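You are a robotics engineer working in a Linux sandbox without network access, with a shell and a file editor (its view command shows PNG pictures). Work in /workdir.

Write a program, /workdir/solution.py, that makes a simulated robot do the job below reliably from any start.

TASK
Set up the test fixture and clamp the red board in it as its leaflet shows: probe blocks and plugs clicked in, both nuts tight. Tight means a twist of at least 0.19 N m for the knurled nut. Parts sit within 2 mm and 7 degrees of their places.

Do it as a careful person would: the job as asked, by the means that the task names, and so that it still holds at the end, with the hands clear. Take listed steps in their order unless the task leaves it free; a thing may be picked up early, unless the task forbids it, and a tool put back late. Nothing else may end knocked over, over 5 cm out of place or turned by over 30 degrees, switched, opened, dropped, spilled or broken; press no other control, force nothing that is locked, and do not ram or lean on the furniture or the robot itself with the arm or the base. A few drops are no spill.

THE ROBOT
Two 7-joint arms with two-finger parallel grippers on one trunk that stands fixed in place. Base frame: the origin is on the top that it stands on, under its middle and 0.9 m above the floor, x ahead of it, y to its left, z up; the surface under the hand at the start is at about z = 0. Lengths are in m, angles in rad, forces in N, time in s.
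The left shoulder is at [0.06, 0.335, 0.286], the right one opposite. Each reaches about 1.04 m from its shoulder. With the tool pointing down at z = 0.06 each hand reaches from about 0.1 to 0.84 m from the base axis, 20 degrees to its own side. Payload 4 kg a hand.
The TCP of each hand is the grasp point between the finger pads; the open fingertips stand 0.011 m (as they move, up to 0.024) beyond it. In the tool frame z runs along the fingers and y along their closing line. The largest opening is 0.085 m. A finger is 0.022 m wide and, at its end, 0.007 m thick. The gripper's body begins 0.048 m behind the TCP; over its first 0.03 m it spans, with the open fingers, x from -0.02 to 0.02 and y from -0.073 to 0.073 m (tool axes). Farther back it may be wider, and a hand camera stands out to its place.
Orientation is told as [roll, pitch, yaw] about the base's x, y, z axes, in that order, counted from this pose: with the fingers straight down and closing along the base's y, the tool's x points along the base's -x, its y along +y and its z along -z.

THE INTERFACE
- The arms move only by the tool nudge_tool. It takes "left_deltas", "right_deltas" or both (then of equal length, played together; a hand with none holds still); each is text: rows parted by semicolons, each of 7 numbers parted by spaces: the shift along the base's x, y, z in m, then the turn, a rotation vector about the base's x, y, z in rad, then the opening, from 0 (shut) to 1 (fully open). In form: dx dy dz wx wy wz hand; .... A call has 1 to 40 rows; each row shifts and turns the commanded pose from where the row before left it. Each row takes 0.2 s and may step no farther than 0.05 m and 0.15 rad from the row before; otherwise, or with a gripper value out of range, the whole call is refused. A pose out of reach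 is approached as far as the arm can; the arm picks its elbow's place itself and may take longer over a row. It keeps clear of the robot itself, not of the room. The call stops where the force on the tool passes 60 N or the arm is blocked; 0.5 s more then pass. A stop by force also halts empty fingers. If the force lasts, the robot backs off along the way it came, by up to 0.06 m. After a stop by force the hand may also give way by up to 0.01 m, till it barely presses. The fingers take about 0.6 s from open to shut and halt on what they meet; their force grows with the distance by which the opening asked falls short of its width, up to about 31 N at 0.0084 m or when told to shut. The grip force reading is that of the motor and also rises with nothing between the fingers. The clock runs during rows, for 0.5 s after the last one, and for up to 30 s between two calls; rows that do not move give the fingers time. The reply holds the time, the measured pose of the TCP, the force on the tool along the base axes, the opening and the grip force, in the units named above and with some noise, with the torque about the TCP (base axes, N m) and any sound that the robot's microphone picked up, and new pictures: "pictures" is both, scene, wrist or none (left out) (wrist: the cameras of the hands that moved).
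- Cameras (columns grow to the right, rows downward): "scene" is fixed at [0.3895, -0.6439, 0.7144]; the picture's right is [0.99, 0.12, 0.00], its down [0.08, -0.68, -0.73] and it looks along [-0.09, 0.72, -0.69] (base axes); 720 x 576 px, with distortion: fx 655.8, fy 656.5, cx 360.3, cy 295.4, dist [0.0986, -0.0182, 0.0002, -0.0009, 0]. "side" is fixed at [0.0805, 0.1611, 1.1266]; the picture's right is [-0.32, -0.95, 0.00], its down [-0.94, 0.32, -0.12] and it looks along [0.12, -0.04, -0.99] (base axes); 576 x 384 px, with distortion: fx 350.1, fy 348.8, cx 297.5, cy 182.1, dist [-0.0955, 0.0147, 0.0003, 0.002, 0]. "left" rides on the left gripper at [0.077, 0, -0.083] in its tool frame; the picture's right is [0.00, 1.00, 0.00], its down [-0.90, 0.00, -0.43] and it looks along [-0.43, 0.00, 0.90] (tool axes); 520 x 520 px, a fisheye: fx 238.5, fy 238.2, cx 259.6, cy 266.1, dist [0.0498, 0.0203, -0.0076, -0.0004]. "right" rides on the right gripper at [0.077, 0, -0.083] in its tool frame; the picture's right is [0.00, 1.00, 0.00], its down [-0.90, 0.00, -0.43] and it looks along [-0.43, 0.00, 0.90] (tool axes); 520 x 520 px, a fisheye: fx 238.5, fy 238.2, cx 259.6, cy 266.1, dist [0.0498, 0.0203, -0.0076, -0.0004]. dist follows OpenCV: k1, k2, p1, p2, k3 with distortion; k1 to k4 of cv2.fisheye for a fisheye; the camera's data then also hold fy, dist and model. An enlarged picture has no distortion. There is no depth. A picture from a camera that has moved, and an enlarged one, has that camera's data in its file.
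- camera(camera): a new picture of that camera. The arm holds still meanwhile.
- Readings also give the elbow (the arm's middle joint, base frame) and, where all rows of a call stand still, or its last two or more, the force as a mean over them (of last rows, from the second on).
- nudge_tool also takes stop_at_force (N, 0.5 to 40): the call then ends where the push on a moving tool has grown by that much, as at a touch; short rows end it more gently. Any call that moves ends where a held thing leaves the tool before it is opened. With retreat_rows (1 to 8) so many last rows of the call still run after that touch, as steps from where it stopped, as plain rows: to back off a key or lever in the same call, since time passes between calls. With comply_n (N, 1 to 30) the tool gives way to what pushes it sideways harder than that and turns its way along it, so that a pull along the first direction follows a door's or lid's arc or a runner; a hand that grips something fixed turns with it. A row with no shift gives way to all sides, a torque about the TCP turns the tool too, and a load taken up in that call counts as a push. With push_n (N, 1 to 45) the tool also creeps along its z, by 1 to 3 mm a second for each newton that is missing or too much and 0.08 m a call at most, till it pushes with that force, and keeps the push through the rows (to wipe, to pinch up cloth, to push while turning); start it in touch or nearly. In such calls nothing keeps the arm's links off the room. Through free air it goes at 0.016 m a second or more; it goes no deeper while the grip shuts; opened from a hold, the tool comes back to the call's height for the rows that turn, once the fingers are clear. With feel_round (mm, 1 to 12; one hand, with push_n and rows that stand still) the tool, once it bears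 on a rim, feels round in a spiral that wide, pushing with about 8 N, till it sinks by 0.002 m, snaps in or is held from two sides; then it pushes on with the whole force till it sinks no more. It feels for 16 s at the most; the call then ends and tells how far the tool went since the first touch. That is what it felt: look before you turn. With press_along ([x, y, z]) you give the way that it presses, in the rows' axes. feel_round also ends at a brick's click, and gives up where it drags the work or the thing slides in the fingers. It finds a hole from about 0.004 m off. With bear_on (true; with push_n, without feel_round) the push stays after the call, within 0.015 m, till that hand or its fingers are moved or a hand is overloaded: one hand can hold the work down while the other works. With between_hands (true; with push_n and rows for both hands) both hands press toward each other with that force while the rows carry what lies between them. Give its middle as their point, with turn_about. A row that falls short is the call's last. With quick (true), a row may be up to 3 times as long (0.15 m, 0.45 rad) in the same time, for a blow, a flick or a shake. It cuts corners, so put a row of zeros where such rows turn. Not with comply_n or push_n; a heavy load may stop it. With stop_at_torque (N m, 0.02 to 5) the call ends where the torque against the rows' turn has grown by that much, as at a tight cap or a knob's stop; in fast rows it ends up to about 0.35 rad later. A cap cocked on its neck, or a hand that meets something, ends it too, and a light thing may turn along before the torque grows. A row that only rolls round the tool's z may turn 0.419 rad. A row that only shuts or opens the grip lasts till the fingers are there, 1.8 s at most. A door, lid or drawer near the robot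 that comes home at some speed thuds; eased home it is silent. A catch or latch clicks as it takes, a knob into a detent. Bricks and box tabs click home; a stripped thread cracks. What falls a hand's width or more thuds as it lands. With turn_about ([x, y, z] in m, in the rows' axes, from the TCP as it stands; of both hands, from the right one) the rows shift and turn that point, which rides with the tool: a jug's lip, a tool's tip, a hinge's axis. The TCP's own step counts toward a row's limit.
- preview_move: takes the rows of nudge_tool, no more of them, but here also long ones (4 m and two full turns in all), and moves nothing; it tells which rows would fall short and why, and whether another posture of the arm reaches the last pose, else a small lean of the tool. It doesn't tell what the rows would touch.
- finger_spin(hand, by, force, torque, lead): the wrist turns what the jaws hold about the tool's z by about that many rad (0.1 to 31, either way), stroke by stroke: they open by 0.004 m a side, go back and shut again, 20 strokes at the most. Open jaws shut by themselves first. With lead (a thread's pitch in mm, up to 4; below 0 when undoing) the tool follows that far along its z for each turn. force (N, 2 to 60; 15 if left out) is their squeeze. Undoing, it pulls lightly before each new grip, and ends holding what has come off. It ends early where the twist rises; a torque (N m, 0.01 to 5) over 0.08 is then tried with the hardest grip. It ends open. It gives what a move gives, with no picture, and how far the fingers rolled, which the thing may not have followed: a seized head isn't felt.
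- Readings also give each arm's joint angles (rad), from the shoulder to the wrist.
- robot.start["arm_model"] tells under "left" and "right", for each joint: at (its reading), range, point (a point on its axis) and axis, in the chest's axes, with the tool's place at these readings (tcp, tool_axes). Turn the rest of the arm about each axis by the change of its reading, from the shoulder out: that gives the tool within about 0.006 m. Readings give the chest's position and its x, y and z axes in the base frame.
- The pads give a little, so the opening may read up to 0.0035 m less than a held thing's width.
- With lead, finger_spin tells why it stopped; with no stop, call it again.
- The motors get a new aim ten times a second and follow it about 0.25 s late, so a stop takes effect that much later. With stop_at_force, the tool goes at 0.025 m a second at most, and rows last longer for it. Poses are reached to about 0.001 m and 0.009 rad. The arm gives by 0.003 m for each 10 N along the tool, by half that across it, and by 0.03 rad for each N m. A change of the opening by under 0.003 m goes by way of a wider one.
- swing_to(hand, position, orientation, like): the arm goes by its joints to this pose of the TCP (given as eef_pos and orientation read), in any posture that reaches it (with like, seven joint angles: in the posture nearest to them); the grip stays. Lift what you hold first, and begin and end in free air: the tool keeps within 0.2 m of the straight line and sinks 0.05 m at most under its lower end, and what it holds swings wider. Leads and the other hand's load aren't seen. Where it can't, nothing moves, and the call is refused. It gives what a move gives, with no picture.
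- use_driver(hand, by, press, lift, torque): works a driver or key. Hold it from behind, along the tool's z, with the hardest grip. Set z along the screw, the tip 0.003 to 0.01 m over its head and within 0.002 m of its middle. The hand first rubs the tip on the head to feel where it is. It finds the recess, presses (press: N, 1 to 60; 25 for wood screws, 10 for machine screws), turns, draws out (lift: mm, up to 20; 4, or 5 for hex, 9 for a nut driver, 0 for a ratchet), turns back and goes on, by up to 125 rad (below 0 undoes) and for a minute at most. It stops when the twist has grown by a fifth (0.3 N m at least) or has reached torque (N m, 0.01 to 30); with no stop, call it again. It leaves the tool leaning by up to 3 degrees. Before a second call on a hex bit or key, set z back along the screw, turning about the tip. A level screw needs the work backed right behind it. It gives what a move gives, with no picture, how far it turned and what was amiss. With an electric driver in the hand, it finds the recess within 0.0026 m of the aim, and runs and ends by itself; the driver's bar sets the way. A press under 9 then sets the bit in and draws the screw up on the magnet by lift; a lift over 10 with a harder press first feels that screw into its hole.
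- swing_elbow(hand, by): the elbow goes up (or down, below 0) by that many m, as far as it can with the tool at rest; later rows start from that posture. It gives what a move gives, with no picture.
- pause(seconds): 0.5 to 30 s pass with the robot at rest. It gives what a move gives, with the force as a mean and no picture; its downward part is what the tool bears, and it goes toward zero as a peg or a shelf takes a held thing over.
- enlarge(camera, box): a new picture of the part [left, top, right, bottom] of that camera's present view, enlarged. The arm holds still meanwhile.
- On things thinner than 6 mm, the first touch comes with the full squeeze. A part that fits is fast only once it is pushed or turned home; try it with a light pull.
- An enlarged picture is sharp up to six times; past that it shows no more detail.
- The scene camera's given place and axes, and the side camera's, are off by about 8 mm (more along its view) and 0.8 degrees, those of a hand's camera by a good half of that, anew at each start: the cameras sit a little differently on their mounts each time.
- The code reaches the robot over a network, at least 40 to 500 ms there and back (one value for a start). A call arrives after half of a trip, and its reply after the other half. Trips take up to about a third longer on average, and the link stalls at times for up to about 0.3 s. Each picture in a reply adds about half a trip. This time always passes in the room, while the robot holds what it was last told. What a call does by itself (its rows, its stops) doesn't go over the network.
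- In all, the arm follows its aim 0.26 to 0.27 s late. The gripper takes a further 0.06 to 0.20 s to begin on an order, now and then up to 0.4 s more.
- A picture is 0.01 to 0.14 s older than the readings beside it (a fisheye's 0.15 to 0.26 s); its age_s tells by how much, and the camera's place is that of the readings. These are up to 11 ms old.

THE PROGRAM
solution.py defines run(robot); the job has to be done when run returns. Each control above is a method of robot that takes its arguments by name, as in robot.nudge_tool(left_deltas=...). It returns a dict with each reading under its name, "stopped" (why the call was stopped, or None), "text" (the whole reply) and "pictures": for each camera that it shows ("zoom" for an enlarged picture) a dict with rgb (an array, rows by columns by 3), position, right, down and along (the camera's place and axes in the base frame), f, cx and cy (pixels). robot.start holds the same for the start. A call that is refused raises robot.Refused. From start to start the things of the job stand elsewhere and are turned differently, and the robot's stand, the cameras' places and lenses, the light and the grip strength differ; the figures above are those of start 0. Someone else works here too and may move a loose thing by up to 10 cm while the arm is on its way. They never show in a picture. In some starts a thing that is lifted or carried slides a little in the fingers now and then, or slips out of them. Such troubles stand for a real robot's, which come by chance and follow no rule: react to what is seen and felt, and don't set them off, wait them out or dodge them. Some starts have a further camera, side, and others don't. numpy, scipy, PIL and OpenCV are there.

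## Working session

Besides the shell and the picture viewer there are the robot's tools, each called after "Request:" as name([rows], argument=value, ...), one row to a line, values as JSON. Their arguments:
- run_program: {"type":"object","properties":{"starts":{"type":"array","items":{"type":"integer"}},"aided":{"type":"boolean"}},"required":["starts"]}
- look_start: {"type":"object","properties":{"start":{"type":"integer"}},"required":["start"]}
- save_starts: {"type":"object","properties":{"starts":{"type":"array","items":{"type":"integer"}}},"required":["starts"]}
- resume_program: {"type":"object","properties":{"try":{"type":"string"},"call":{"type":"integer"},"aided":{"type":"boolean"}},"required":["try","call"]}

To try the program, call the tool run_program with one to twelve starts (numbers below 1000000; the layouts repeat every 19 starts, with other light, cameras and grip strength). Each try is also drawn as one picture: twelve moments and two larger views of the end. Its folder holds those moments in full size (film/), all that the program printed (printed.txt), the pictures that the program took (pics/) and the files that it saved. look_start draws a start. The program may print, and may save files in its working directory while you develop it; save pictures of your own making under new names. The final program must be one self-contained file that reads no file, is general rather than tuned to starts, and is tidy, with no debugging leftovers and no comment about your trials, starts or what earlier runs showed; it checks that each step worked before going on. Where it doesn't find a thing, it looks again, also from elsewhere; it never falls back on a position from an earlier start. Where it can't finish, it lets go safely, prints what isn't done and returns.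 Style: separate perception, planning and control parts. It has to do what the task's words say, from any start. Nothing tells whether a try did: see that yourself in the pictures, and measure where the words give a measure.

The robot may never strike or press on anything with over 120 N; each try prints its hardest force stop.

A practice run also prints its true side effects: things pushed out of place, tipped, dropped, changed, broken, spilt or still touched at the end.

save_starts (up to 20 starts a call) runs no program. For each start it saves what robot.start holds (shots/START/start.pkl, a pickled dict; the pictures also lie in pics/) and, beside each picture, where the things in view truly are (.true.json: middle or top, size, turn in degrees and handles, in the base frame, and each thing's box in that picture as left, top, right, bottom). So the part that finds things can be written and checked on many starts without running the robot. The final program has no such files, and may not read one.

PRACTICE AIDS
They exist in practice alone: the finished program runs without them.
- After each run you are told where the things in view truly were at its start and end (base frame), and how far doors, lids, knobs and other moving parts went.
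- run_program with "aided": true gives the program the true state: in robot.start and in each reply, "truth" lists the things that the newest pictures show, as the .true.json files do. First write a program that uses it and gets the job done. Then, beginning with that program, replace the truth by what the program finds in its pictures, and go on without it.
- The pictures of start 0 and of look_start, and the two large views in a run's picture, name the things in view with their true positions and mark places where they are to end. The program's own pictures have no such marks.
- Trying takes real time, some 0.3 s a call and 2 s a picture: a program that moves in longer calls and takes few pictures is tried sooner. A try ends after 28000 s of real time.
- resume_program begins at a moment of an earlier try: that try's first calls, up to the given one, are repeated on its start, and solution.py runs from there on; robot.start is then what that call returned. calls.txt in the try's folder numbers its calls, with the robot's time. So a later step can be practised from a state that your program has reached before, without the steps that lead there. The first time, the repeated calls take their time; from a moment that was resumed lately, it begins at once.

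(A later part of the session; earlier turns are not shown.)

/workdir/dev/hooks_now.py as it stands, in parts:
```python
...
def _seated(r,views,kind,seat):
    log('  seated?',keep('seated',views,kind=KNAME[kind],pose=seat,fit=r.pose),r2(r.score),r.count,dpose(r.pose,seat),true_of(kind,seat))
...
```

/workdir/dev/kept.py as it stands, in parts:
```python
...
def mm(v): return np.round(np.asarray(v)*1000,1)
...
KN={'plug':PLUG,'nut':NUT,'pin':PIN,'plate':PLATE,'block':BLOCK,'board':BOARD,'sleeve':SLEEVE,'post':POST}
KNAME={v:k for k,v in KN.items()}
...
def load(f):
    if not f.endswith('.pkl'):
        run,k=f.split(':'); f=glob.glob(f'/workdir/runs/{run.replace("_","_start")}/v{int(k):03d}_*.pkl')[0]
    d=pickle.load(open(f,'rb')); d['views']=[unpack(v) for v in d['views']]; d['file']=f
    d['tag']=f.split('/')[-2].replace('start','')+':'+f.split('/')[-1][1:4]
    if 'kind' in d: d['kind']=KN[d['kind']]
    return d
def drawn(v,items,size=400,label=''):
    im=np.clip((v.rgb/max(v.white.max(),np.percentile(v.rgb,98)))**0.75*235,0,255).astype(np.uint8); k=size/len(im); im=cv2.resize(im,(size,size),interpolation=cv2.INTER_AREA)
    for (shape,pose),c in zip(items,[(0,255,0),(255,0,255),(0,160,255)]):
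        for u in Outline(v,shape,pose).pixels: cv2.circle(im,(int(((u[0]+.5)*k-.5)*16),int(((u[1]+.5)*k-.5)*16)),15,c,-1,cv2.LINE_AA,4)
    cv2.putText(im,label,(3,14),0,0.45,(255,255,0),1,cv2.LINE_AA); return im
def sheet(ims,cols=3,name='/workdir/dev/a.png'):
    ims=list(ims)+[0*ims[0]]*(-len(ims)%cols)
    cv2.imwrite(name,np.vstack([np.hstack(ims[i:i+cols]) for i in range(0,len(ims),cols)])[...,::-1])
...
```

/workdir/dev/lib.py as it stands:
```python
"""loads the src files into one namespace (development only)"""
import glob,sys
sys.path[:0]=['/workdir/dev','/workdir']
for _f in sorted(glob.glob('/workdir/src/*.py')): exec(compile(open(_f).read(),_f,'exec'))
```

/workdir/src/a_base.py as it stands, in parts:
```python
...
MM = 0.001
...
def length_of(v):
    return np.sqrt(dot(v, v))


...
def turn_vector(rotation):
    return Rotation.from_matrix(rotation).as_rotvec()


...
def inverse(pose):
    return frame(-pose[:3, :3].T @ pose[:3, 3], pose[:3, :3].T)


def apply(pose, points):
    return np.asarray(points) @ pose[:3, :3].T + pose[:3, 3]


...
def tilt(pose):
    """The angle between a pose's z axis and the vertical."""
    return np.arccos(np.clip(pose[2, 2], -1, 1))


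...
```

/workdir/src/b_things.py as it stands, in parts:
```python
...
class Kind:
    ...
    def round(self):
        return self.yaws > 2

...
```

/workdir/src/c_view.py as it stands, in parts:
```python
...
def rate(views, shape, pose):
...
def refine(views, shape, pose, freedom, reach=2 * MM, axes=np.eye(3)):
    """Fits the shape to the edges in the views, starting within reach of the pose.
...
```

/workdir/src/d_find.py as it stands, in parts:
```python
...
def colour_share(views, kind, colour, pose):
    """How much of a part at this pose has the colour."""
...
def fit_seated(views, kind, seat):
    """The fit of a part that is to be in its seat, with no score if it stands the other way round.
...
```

View /workdir/dev/a.png

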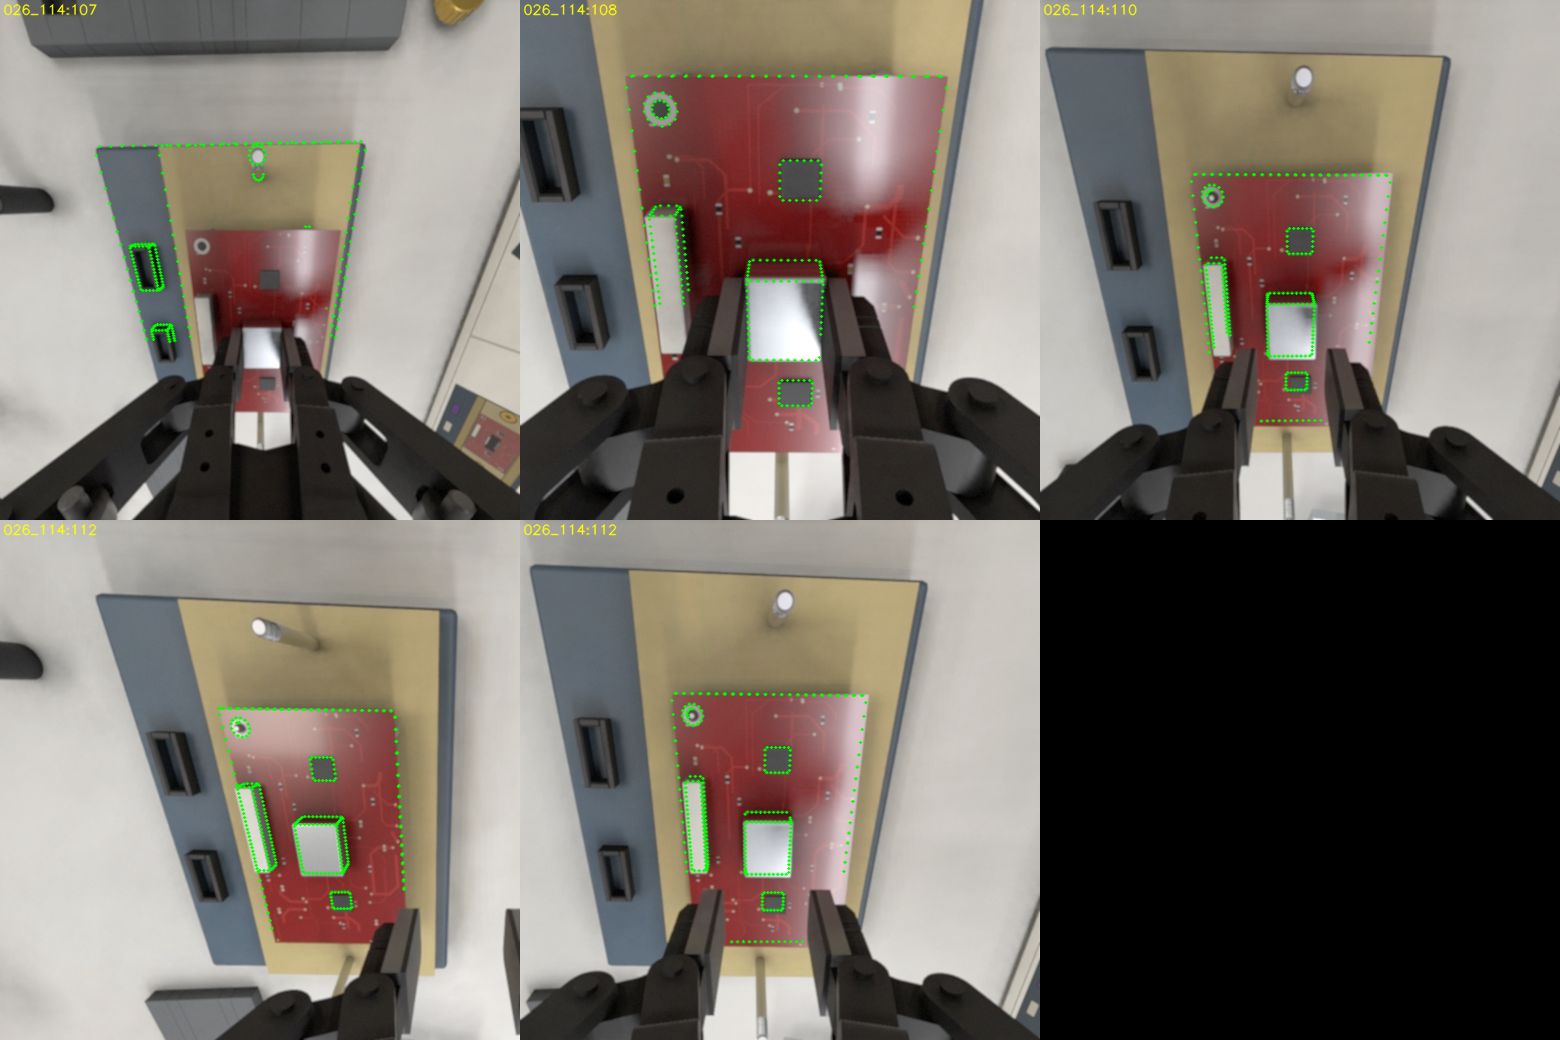

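```bash
cd /workdir/dev && cat > t39.py <<'E'
from kept import *
import sys
want=KN[sys.argv[1]]
for f in sorted(f for r in sys.argv[2:] for f in glob.glob(f'/workdir/runs/{r}_*/v*_seated.pkl')):
    d=pickle.load(open(f,'rb'))
    if KN[d['kind']] is not want: continue
    d=load(f); kind,seat,views=d['kind'],d['pose'],d['views']
    T=d['truth']; tr=''
    if T:
        T=T['things'] if isinstance(T,dict) else T; m=apply(seat,kind.shape.middle); t=min(T,key=lambda t:np.linalg.norm(t['centre']-m)); tr=f"{mm(t['centre']-m)[2]:4.1f} t{t['tilt']}"
    a=fit_seated(views,kind,seat)
    b=refine(views,kind.shape,seat,np.array([0.002,0.002,0.002,0.03,0.03,0.015*(not kind.round)]),4*MM)
    loc=inverse(seat)@b.pose; h=apply(loc,kind.shape.hull)-kind.shape.hull
    print(f"{d['tag']:12s} {len(views)} true {tr} | {a.score:.2f} -> {b.score:.2f} {mm(apply(loc,kind.core)-kind.core)} {np.degrees(turn_vector(loc[:3,:3])).round(1)} tilt {np.degrees(tilt(loc)):.1f} top {mm(h[:,2].max())}")
E
OMP_NUM_THREADS=1 python3 t39.py board 017 020 021 023 025 026;  OMP_NUM_THREADS=1 python3 t39.py plate 017 020 021 023 025 026
```

```text
017_20:045   1 true -0.2 t0 | 0.72 -> 0.72 [0.6 0.4 0.2] [0.4 0.1 0. ] tilt 0.4 top 0.6
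017_33:046   1 true -0.2 t0 | 0.61 -> 0.61 [-0.4  0.2  0.9] [ 0.2  0.3 -0.6] tilt 0.3 top 1.3
017_34:045   1 true -0.2 t0 | 0.61 -> 0.61 [-0.8 -0.2  0.6] [-0.5  0.4 -0.2] tilt 0.7 top 1.4
020_29:047   1 true -0.2 t0 | 0.65 -> 0.66 [-0.1 -0.7  0.2] [-0.1  0.5 -0.2] tilt 0.5 top 0.9
020_39:045   1 true -0.2 t0 | 0.63 -> 0.66 [0.5 0.3 0.8] [ 1.4 -0.6 -0.1] tilt 1.5 top 2.5
020_46:049   1 true -0.2 t0 | 0.63 -> 0.61 [-0.4  0.8  0.5] [-0.2  0.2  0.2] tilt 0.3 top 0.9
021_21:061   1 true  1.8 t3 | 0.57 -> 0.70 [-2.4 -2.1  2.1] [ 2.2  0.7 -0.4] tilt 2.3 top 4.4
021_21:063   2 true  1.8 t3 | 0.58 -> 0.65 [-2.2 -2.3  1.3] [ 2.8  0.2 -0.3] tilt 2.8 top 3.5
021_21:066   1 true  1.8 t3 | 0.58 -> 0.69 [-2.5 -2.   2. ] [ 2.1  0.6 -0.4] tilt 2.2 top 4.2
021_21:068   2 true  1.8 t3 | 0.55 -> 0.68 [-2.5 -2.1  2. ] [ 2.5  0.5 -0.3] tilt 2.6 top 4.3
021_21:071   1 true  1.8 t3 | 0.59 -> 0.69 [-2.3 -0.9  2.1] [2.4 0.4 0. ] tilt 2.4 top 4.2
021_21:073   2 true  1.8 t3 | 0.63 -> 0.70 [-2.2 -0.8  1.9] [2.2 0.3 0. ] tilt 2.2 top 3.7
021_21:076   1 true  1.8 t3 | 0.57 -> 0.69 [-2.5 -0.2  2.3] [2.3 0.5 0.3] tilt 2.3 top 4.5
021_21:078   2 true  1.8 t3 | 0.62 -> 0.69 [-2.5 -0.1  1.9] [2.2 0.4 0.3] tilt 2.2 top 3.8
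021_21:081   1 true  1.8 t3 | 0.58 -> 0.68 [-2.3 -0.7  2.1] [2.2 0.4 0.3] tilt 2.3 top 4.1
021_21:083   2 true  1.8 t3 | 0.62 -> 0.71 [-2.3 -0.6  2.1] [2.3 0.5 0.3] tilt 2.3 top 4.2
021_21:086   1 true  1.8 t3 | 0.48 -> 0.69 [-2.2  0.8  2.4] [2.6 0.4 1.6] tilt 2.6 top 4.5
021_21:088   2 true  1.8 t3 | 0.56 -> 0.71 [-2.1  0.9  2.1] [2.6 0.3 1.7] tilt 2.6 top 4.2
021_21:091   1 true  1.8 t3 | 0.53 -> 0.70 [-2.4  1.7  2.5] [2.5 0.3 1.2] tilt 2.5 top 4.6
021_21:093   2 true  1.8 t3 | 0.60 -> 0.72 [-2.3  1.8  2.1] [2.4 0.3 1.3] tilt 2.4 top 4.1
021_21:096   1 true  1.8 t3 | 0.52 -> 0.68 [-2.7  2.2  2.5] [2.3 0.4 1.3] tilt 2.3 top 4.6
021_21:098   2 true  1.8 t3 | 0.61 -> 0.71 [-2.7  2.2  1.9] [2.1 0.1 1.4] tilt 2.1 top 3.4
021_21:101   1 true  1.8 t3 | 0.54 -> 0.67 [-2.8  2.1  2.2] [2.3 0.4 1.1] tilt 2.3 top 4.3
021_21:103   2 true  1.8 t3 | 0.58 -> 0.71 [-2.8  2.3  2.3] [2.2 0.4 1.3] tilt 2.3 top 4.2
021_21:106   1 true  1.8 t3 | 0.59 -> 0.69 [-2.6  2.6  2.2] [2.  0.6 0.3] tilt 2.1 top 4.3
021_21:108   2 true  1.8 t3 | 0.61 -> 0.72 [-2.5  2.7  2.4] [2.1 0.8 0.3] tilt 2.3 top 4.8
021_21:111   1 true  1.8 t3 | 0.58 -> 0.69 [-2.3 -0.7  1.9] [2.4 0.4 0.4] tilt 2.4 top 4.1
021_21:113   2 true  1.8 t3 | 0.59 -> 0.68 [-2.3 -0.5  2.3] [2.4 0.5 0.4] tilt 2.4 top 4.5
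021_21:116   1 true  1.8 t3 | 0.50 -> 0.67 [-2.   0.5  2.3] [2.5 0.4 1.4] tilt 2.5 top 4.5
023_21:064   1 true -0.2 t0 | 0.66 -> 0.70 [-0.3 -0.5  0.7] [-0.4  0.7 -0.1] tilt 0.9 top 1.9
023_48:070   1 true -0.2 t0 | 0.67 -> 0.68 [-0.3 -0.3 -0. ] [-0.6  0.5 -0.2] tilt 0.8 top 1.0
023_54:074   1 true -0.2 t0 | 0.70 -> 0.70 [0.8 0.5 0.2] [-0.3 -0.1  0.1] tilt 0.4 top 0.5
025_114:086  1 true -0.2 t0 | 0.69 -> 0.71 [ 0.6 -0.2 -0.6] [-0.9  0.3 -0.2] tilt 0.9 top 0.2
025_118:068  1 true -0.2 t0 | 0.68 -> 0.67 [-0.7  0.6  0.1] [-0.1  0.2 -0.1] tilt 0.2 top 0.4
025_123:056  1 true -0.2 t0 | 0.71 -> 0.72 [0.7 0.1 0.3] [ 0.1 -0.4  0. ] tilt 0.5 top 0.9
025_125:050  1 true -0.2 t0 | 0.67 -> 0.71 [0.6 0.1 0.9] [ 0.3 -0.2 -0.1] tilt 0.4 top 1.3
025_126:053  1 true -0.2 t0 | 0.68 -> 0.67 [-0.4  0.4  0.1] [ 0.5 -0.2  0.2] tilt 0.6 top 0.7
025_132:176  1 true -0.2 t0 | 0.59 -> 0.59 [-0.5  0.4  0.4] [-0.4  0.1  0. ] tilt 0.4 top 0.8
026_114:110  1 true  2.8 t3 | 0.34 -> 0.60 [-1.3  0.4  3.8] [ 1.  -1.   1.5] tilt 1.4 top 5.6
026_114:112  2 true  2.8 t3 | 0.51 -> 0.63 [-1.3  0.4  2.9] [ 1.4 -1.6  1.7] tilt 2.1 top 5.7
026_117:057  1 true -0.2 t0 | 0.73 -> 0.74 [0.8 0.1 0.1] [ 0.2 -0.  -0. ] tilt 0.2 top 0.2
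017_20:060   1 true  0.1 t0 | 0.59 -> 0.58 [ 1.9 -0.4 -0. ] [0.5 0.6 0.2] tilt 0.8 top 1.5
017_33:063   1 true  0.1 t0 | 0.52 -> 0.52 [-0.2 -0.7  0.1] [0.8 0.3 0.1] tilt 0.8 top 1.2
017_34:060   1 true  0.1 t0 | 0.58 -> 0.59 [-0.5 -0.9  0.1] [ 1.  -0.1  0.3] tilt 1.0 top 1.1
020_29:062   1 true  0.1 t0 | 0.56 -> 0.59 [ 1.4 -0.5 -0.1] [ 0.7  0.6 -0.2] tilt 0.9 top 1.5
020_39:063   1 true  0.1 t0 | 0.59 -> 0.59 [ 0.6 -0.1 -0.1] [ 1.2  0.7 -0.1] tilt 1.3 top 2.0
020_46:064   1 true  0.1 t0 | 0.51 -> 0.53 [1.8 0.1 0.5] [ 0.8  0.4 -0.4] tilt 1.0 top 2.0
021_21:132   1 true  2.2 t4 | 0.51 -> 0.65 [ 0.7 -1.2  0.9] [3.4 0.1 0. ] tilt 3.4 top 3.6
023_21:084   1 true  0.1 t0 | 0.49 -> 0.51 [1.3 0.1 0.4] [ 0.8  0.6 -0.3] tilt 1.0 top 2.1
023_48:088   1 true  0.2 t0 | 0.64 -> 0.66 [ 0.6 -1.  -0.2] [ 1.2  0.4 -0.5] tilt 1.3 top 1.4
023_54:092   1 true  0.1 t0 | 0.67 -> 0.64 [-0.8 -0.1 -0.1] [-0.6 -0.2 -0.1] tilt 0.7 top 0.8
025_114:101  1 true  0.1 t0 | 0.53 -> 0.51 [ 0.3 -0.5  0.2] [0.4 0.4 0.3] tilt 0.5 top 1.3
025_118:083  1 true  0.1 t0 | 0.48 -> 0.50 [-0.1  0.2  0.4] [ 0.7  0.6 -0.3] tilt 0.9 top 2.1
025_123:074  1 true  0.1 t0 | 0.55 -> 0.56 [-0.8 -0.9  0.2] [ 0.7 -0.4  0.4] tilt 0.8 top 1.5
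025_125:067  1 true  0.2 t0 | 0.54 -> 0.55 [ 0.7 -0.  -0.1] [1.1 0.4 0.2] tilt 1.2 top 1.5
025_126:068  1 true  0.1 t0 | 0.51 -> 0.51 [ 0.5 -0.1 -0.2] [0.5 0.3 0.2] tilt 0.6 top 0.7
025_132:192  1 true  0.2 t0 | 0.53 -> 0.52 [ 0.4 -0.1  0.4] [-1.1  0.2  0. ] tilt 1.2 top 1.5
026_114:127  1 true  2.1 t3 | 0.48 -> 0.57 [ 0.5 -1.9  2.3] [ 1.9 -0.4 -0.3] tilt 2.0 top 4.5
026_114:129  2 true  2.1 t3 | 0.46 -> 0.52 [ 0.2 -1.4  2.6] [ 1.7 -0.6 -0. ] tilt 1.8 top 5.0
026_117:074  1 true  0.1 t0 | 0.56 -> 0.55 [-0.4 -0.9  0.9] [ 0.5 -0.7 -0.3] tilt 0.8 top 2.6
```

```bash
cd /workdir/dev && cat > t40.py <<'E'
from kept import *
import sys,collections
R=collections.defaultdict(list)
for f in sorted(f for r in sys.argv[1:] for f in glob.glob(f'/workdir/runs/{r}_*/v*_seated.pkl')):
    d=load(f); kind,seat,views=d['kind'],d['pose'],d['views']
    T=d['truth']
    if not T or kind.large: continue
    T=T['things'] if isinstance(T,dict) else T; m=apply(seat,kind.shape.middle); t=min(T,key=lambda t:np.linalg.norm(t['centre']-m)); e=mm(t['centre']-m)
    if np.linalg.norm(e)>15: e=np.zeros(3)
    a=fit_seated(views,kind,seat)
    R[KNAME[kind]].append((round(float(length_of((a.pose-seat)[:2,3])*1000),1),round(float(a.score),2),float(e[2]),d['tag'],len(views)))
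for k,v in R.items():
    z0=np.median([x[2] for x in v]); good=sorted(x for x in v if abs(x[2]-z0)<1.2); bad=[x for x in v if abs(x[2]-z0)>=1.2]
    print(k,len(good),'beside pct',np.percentile([x[0] for x in good],[50,90,97]).round(1),good[-3:],'\n    BAD',bad)
E
OMP_NUM_THREADS=1 python3 t40.py 017 020 021 023 025 026; grep -h "fingers rolled" ../runs/02[0-6]*/out.txt | grep -v "by': 3," | grep -o "rolled: [0-9.]*.*" | awk '{s+=$2; if (/torque asked/) {printf "%.0f ", s; s=0}}'
```

```text
block 155 beside pct [0.2 0.6 0.8] [(1.0, 0.87, 0.0, '025_125:016', 1), (1.0, 0.9, 0.0, '026_114:083', 1), (1.1, 0.89, 0.0, '026_114:076', 1)] 
    BAD [(2.1, 0.35, 6.0, '020_35:019', 1), (0.3, 0.0, 6.0, '020_35:021', 2), (1.9, 0.29, 6.0, '020_35:024', 2), (1.7, 0.0, 3.0, '021_21:006', 1)]
pin 55 beside pct [0.5 0.9 1. ] [(1.0, 0.65, 1.3, '025_132:139', 1), (1.0, 0.66, 1.2, '020_29:032', 1), (1.1, 0.72, 1.2, '017_20:025', 1)] 
    BAD [(0.3, 0.12, 0.0, '025_114:031', 2)]
post 53 beside pct [0.5 0.9 1. ] [(1.0, 0.72, -0.3, '020_46:044', 1), (1.0, 0.85, -0.3, '025_114:054', 1), (1.1, 0.83, -0.3, '017_33:041', 1)] 
    BAD [(0.8, 0.0, 8.7, '021_48:044', 1)]
sleeve 37 beside pct [0.9 1.4 1.5] [(1.4, 0.87, 0.1, '020_29:057', 1), (1.5, 0.84, 0.1, '017_34:055', 1), (2.9, 0.72, 0.1, '023_21:070', 1)] 
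    BAD []
nut 46 beside pct [0.4 0.8 1.1] [(1.0, 0.72, -0.6, '023_54:106', 1), (1.1, 0.73, -0.6, '025_123:079', 1), (1.3, 0.74, -0.6, '023_54:100', 1)] 
    BAD [(1.1, 0.73, 2.4, '021_21:142', 1), (1.3, 0.49, 2.4, '021_21:162', 2), (1.7, 0.5, 4.4, '026_114:139', 1)]
plug 60 beside pct [1.2 2.2 2.7] [(2.6, 0.68, 0.6, '025_132:224', 1), (3.2, 0.64, 0.6, '025_132:246', 1), (3.3, 0.51, 0.0, '023_54:119', 1)] 
    BAD [(3.1, 0.59, 1.6, '025_132:231', 1), (2.8, 0.56, 1.6, '025_132:233', 2)]
38 38 38 38 38 43 35 18 38 38 38 38 38 38 38 38 38 38 38 38 39 38 38 38 38 38 35 5 39 38 
```

```bash
cd /workdir/dev && python3 show.py '026_start132' | uniq | grep -v -E "took|fixture v" | cut -c1-200 | sed -n 1,42p; python3 show.py '026_start6' | uniq | grep -v -E "took|fixture v" | awk '/PLAN orange/{f=1} f' | cut -c1-200 | head -30
```

```text
== 026_start132
[71 46s] calib [(([-0.4, 1.5, -3.8]), ([-1. , 2. , -0.9])), (([-2.5, 1.4, -5.6]), ([-1.1, -0.3, -14.6]))] [8.4 -0.7 0] [0. 0 0.] n 8
[71 46s] NOTE dark-plate:0.43 n 15 lost ['white plug']
[81 96s] calib [(([0 , 1. , -4.3]), ([-2.7, 0.8, -2.]))] [-0.3 0 0] [0. 0 0.1] n 5
[92 123s] calib [(([-2.7, -1.6, -1.9]), ([3.7, -0.5, -5.5]))] [-0.1 0.7 0] [0 0 -0.5] n 5
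[92 123s] PLAN red probe block L seat 0.52 lean 9 9 w 15.8 short 0 real 319
[97 133s] confirm v001 0.0 [-0.1 -0.8 0] [0 0 0.3] at [47.9 704.3 11.6] tilt 0 true?
[97 133s] TROUBLE it is not where it was
[116 164s] NOTE red-block:0.75 white-plug:0.29 n 2 lost []
[116 164s] PLAN red probe block L seat 0.69 lean 0 0 w 15.8 short 0 real 393
[121 183s] confirm v002 0.84 [-0.6 0.8 0] [0 0 0.3] at [-18.1 662.1 11.6] tilt 0 true[-0.9 -0.1 0.4] t0
[128 197s] held v004 0.77 68 [-0.2 0.1 0.1] [0 -0.1 0] true[-1.2 1.1 -0.1] t0
[133 205s] l 5 push25 f3 [298.8 453. 62.] F [-0.2, -0.7, 0.0] w 0.0159 went: [0.0004, -0.0001, -0.0008] | heard: snap | row 5 (left hand): SANK
[133 205s] drive True heights [10.6 3.1 -0.6] moved [0.9 -0.5 -11.2] [-0.3 0.3 0.1]
[136 208s] seated? v006 0.88 80 [0 0.2 0] [0.1 0 0.2] true[-0.7 0.6 0] t0
[136 208s] SEATED red probe block
[136 208s] PLAN yellow probe block L seat 0.9 lean 18 18 w 15.8 short 0 real 443
[140 216s] confirm v007 0.8 [-0.9 0.7 0] [0. 0 0.3] at [375.4 436.8 11.6] tilt 0 true[-0.4 0.2 0.4] t0
[143 222s] DROP yellow probe block 13 26 [320.9 428. 122.9]
[145 228s] TROUBLE the left hand was stopped on its way
[162 248s] NOTE yellow-block:0.37 n 1 lost []
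[162 248s] PLAN yellow probe block L seat 2.38 lean 5 9 w 15.8 short 0 real 497
[167 262s] confirm v008 0.0 [-10.8 -2.7 19.2] [-156.5 -7.6 -86.3] at [433. 449.8 15.6] tilt 135 true[-2. 0.2 0.4] t134
[167 262s] TROUBLE it is not where it was
[220 318s] NOTE n 0 lost ['yellow probe block']
[220 318s] TROUBLE it was not found
[250 340s] TROUBLE there is no clear route for the left hand
[273 364s] NOTE n 0 lost ['yellow probe block']
[273 364s] TROUBLE it was not found
[293 396s] NOTE n 0 lost ['yellow probe block']
[293 396s] TROUBLE it was not found
[329 432s] NOTE n 0 lost ['yellow probe block']
[329 432s] TROUBLE it was not found
[388 482s] NOTE n 0 lost ['yellow probe block']
[388 482s] TROUBLE it was not found
[389 494s] TROUBLE there is no clear route for the left hand
[389 494s] TROUBLE it was not found
[395 510s] TROUBLE there is no clear route for the left hand
[396 542s] TROUBLE there is no clear route for the right hand
[396 542s] NOTE n 0 lost ['yellow probe block']
[396 542s] TROUBLE it was not found
[396 542s] TROUBLE there is no clear route for the left hand
[167 218s] PLAN orange probe block R seat 0.25 lean 0 0 w 15.8 short 0 real 467
[171 224s] confirm v017 0.81 [0.2 -0.2 0] [0 0 0.] at [504.7 152.1 11.6] tilt 0 true[-0.7 -0.1 0.4] t0
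[174 229s] DROP orange probe block 12 16 [380.4 114.1 135.]
[176 234s] TROUBLE the right hand was stopped on its way
[203 254s] NOTE orange-block:0.36 orange-block:0.35 n 2 lost []
[203 254s] PLAN orange probe block L seat 1.52 lean 17 27 w 29.7 short 0 real 541
[208 264s] confirm v018 0.0 [5.3 0.2 25.9] [25.6 -132.7 -4.1] at [310.4 124.2 37.5] tilt 145 true[0.6 0.8 0.5] t145
[208 264s] TROUBLE it is not where it was
[252 312s] NOTE orange-block:0.32 n 1 lost []
[252 312s] PLAN orange probe block R seat 1.35 lean 24 9 w 29.7 short 0 real 655
[257 323s] confirm v019 0.86 [0 -1.4 20.7] [20.9 -112.2 -3.6] at [310.6 124.3 36.2] tilt 147 true[0.4 0.7 1.8] t145
[257 323s] again orange probe block
[257 323s] PLAN orange probe block None
[262 363s] confirm v020 0.0 [0.4 -0.1 2.2] [0.4 1.1 -0.1] at [310.8 124.3 38.5] tilt 146 true[0.2 0.7 -0.5] t145
[262 363s] TROUBLE it is not where it was
[280 387s] NOTE n 0 lost ['orange probe block']
[280 387s] TROUBLE it was not found
[326 421s] NOTE n 0 lost ['orange probe block']
[326 421s] TROUBLE it was not found
[362 446s] TROUBLE there is no clear route for the left hand
[377 460s] NOTE n 0 lost ['orange probe block']
[377 460s] TROUBLE it was not found
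[397 488s] NOTE n 0 lost ['orange probe block']
[397 488s] TROUBLE it was not found
[431 517s] NOTE n 0 lost ['orange probe block']
[431 517s] TROUBLE it was not found
[459 538s] TROUBLE there is no clear route for the left hand
[473 555s] NOTE n 0 lost ['orange probe block']
[473 555s] TROUBLE it was not found
[492 584s] NOTE n 0 lost ['orange probe block']
```

View /workdir/runs/026_start132/film.png

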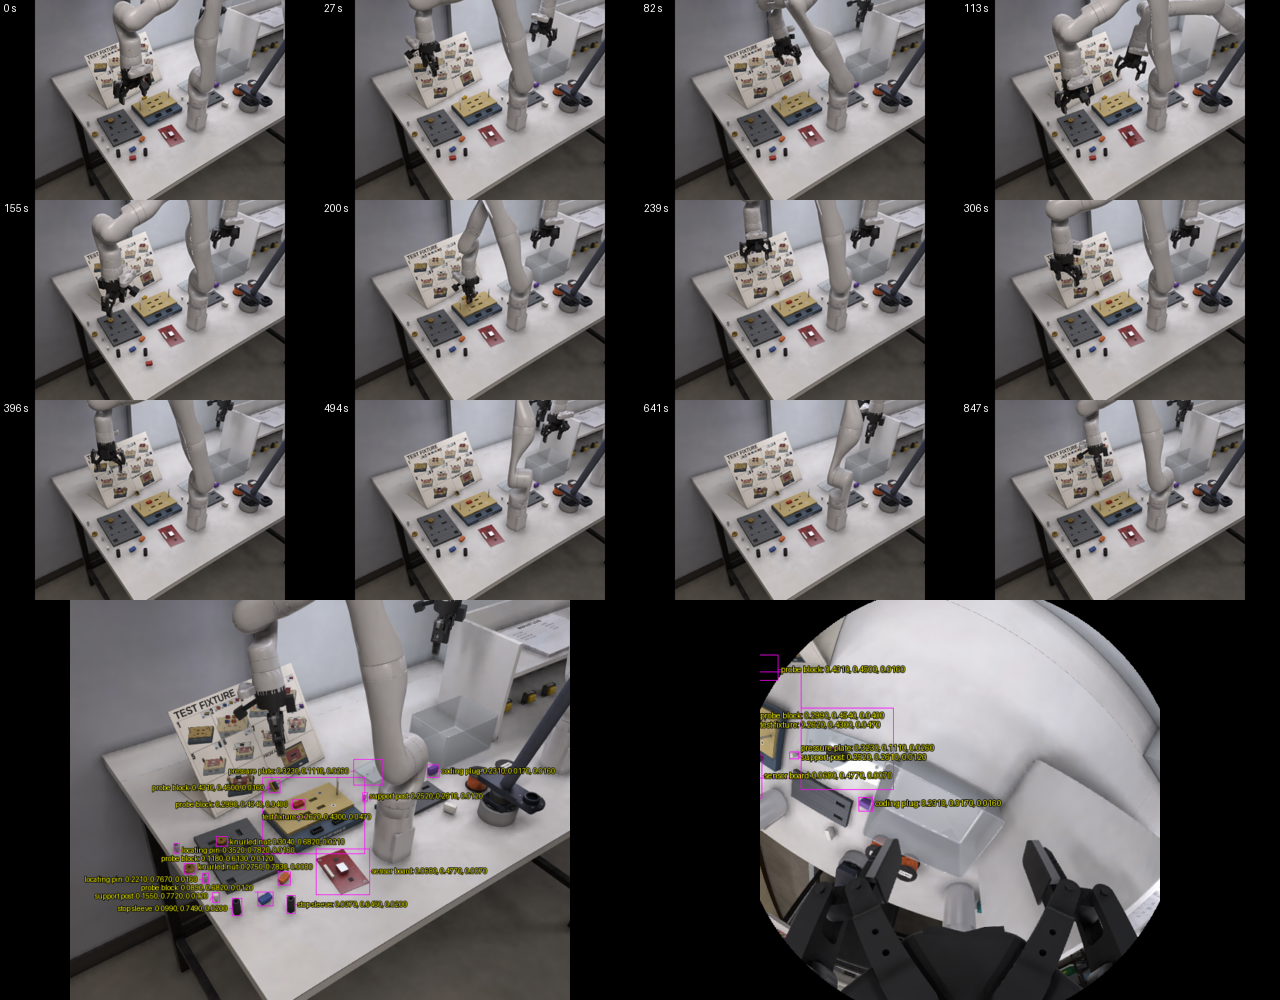

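```bash
cd /workdir/dev && cat > t41.py <<'E'
from kept import *
import sys
ims=[]
for a in sys.argv[1:]:
    d=load(a); kind,views=d['kind'],d['views']
    print(a,'rate',round(rate(views,kind.shape,d['fit']).score,2),'latest',round(refine(views[-1:],kind.shape,d['fit'],np.array([0.001,0.001,0,0,0,0]),2.5*MM).score,2),'colour',[round(colour_share([v],kind,d['colour'],d['fit']),2) for v in views])
    ims+=[drawn(v,[(kind.shape,d['fit'])],300,label=d['tag']) for v in views]
sheet(ims,4)
E
OMP_NUM_THREADS=1 python3 t41.py 026_132:8 026_6:18 026_6:19 026_6:20; ls ../runs/026_start132 | grep ck | tr '\n' ' '; grep -E "nudge|swing" ../runs/026_start132/out.txt | tail -8 | cut -c1-330
```

```text
026_132:8 rate 0.78 latest 0.82 colour [np.float64(0.32), np.float64(0.0)]
026_6:18 rate 0.79 latest 0.88 colour [np.float64(0.21), np.float64(0.0)]
026_6:19 rate 0.86 latest 0.85 colour [np.float64(0.43), np.float64(0.32)]
026_6:20 rate 0.83 latest 0.85 colour [np.float64(0.32), np.float64(0.0)]
ck136.pkl ck147.pkl ck168.pkl ck220.pkl ck273.pkl ck293.pkl ck329.pkl ck389.pkl ck396.pkl ck401.pkl ck403.pkl ck408.pkl ck414.pkl ck427.pkl ck433.pkl ck441.pkl ck450.pkl ck456.pkl ck92.pkl ck98.pkl [133 205s]     nudge_ l 5 {'push_n': 25, 'press_along': [0, 0, -1], 'feel_round': 3} [298.8 453.   62. ] F [-0.2, -0.7, 0.0] w 0.0159 [-0.576, 0.424, -0.119, 2.403, 0.152, 0.319, -1.255] the left tool went since the first touch: [0.0004, -0.0001, -0.0008] | heard: snap | stopped in row 5 (left hand): it sank and bears again, or 
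```

View /workdir/dev/a.png

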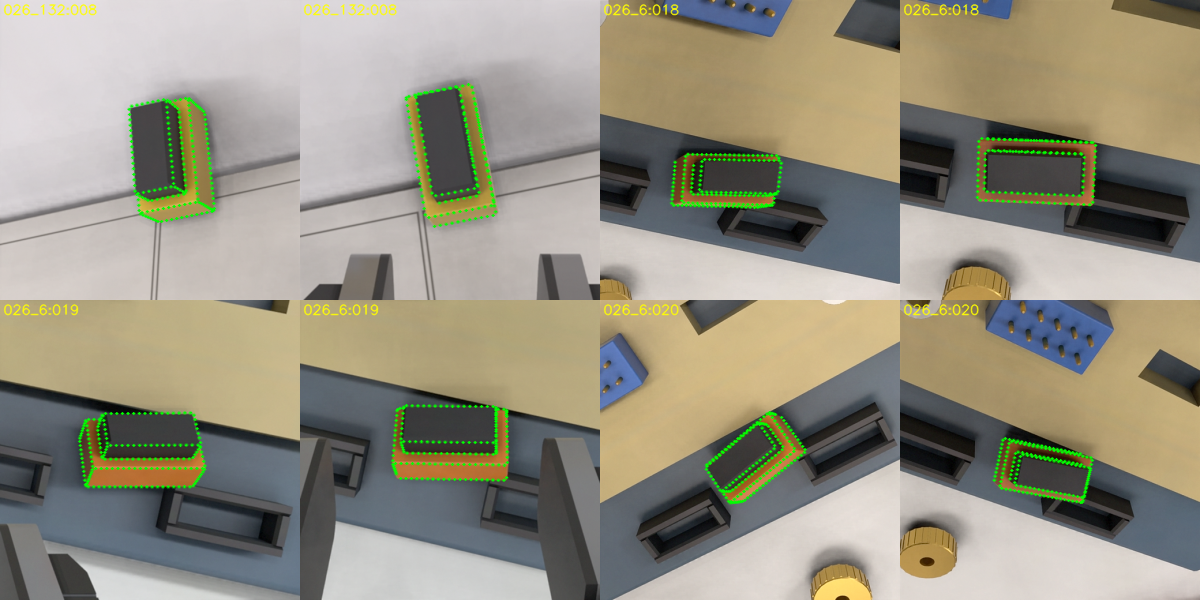

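```bash
cd /workdir && ls && wc -l src/*.py && diff -r src bak/src_026 && echo same; cat build.sh
```

```text
__pycache__
bak
build.sh
dev
exp.sh
pics
runs
shots
solution.py
src
start0
tr.py
   184 src/a_base.py
   176 src/b_things.py
   241 src/c_view.py
   289 src/d_find.py
   135 src/d_search.py
   572 src/e_plan.py
   175 src/f_control.py
   407 src/g_job.py
  2179 total
same
#!/bin/bash
# build.sh [dev [checkpoint]]: concatenates src to solution.py; with dev, appends the development hooks
cd /workdir
cat src/*.py > solution.py
if [ "$1" = dev ]; then printf '\n\nRESUME = "%s"\nexec(open("/workdir/dev/hooks.py").read())\n' "$2" >> solution.py; fi
python3 -c "import ast;ast.parse(open('solution.py').read())"
```

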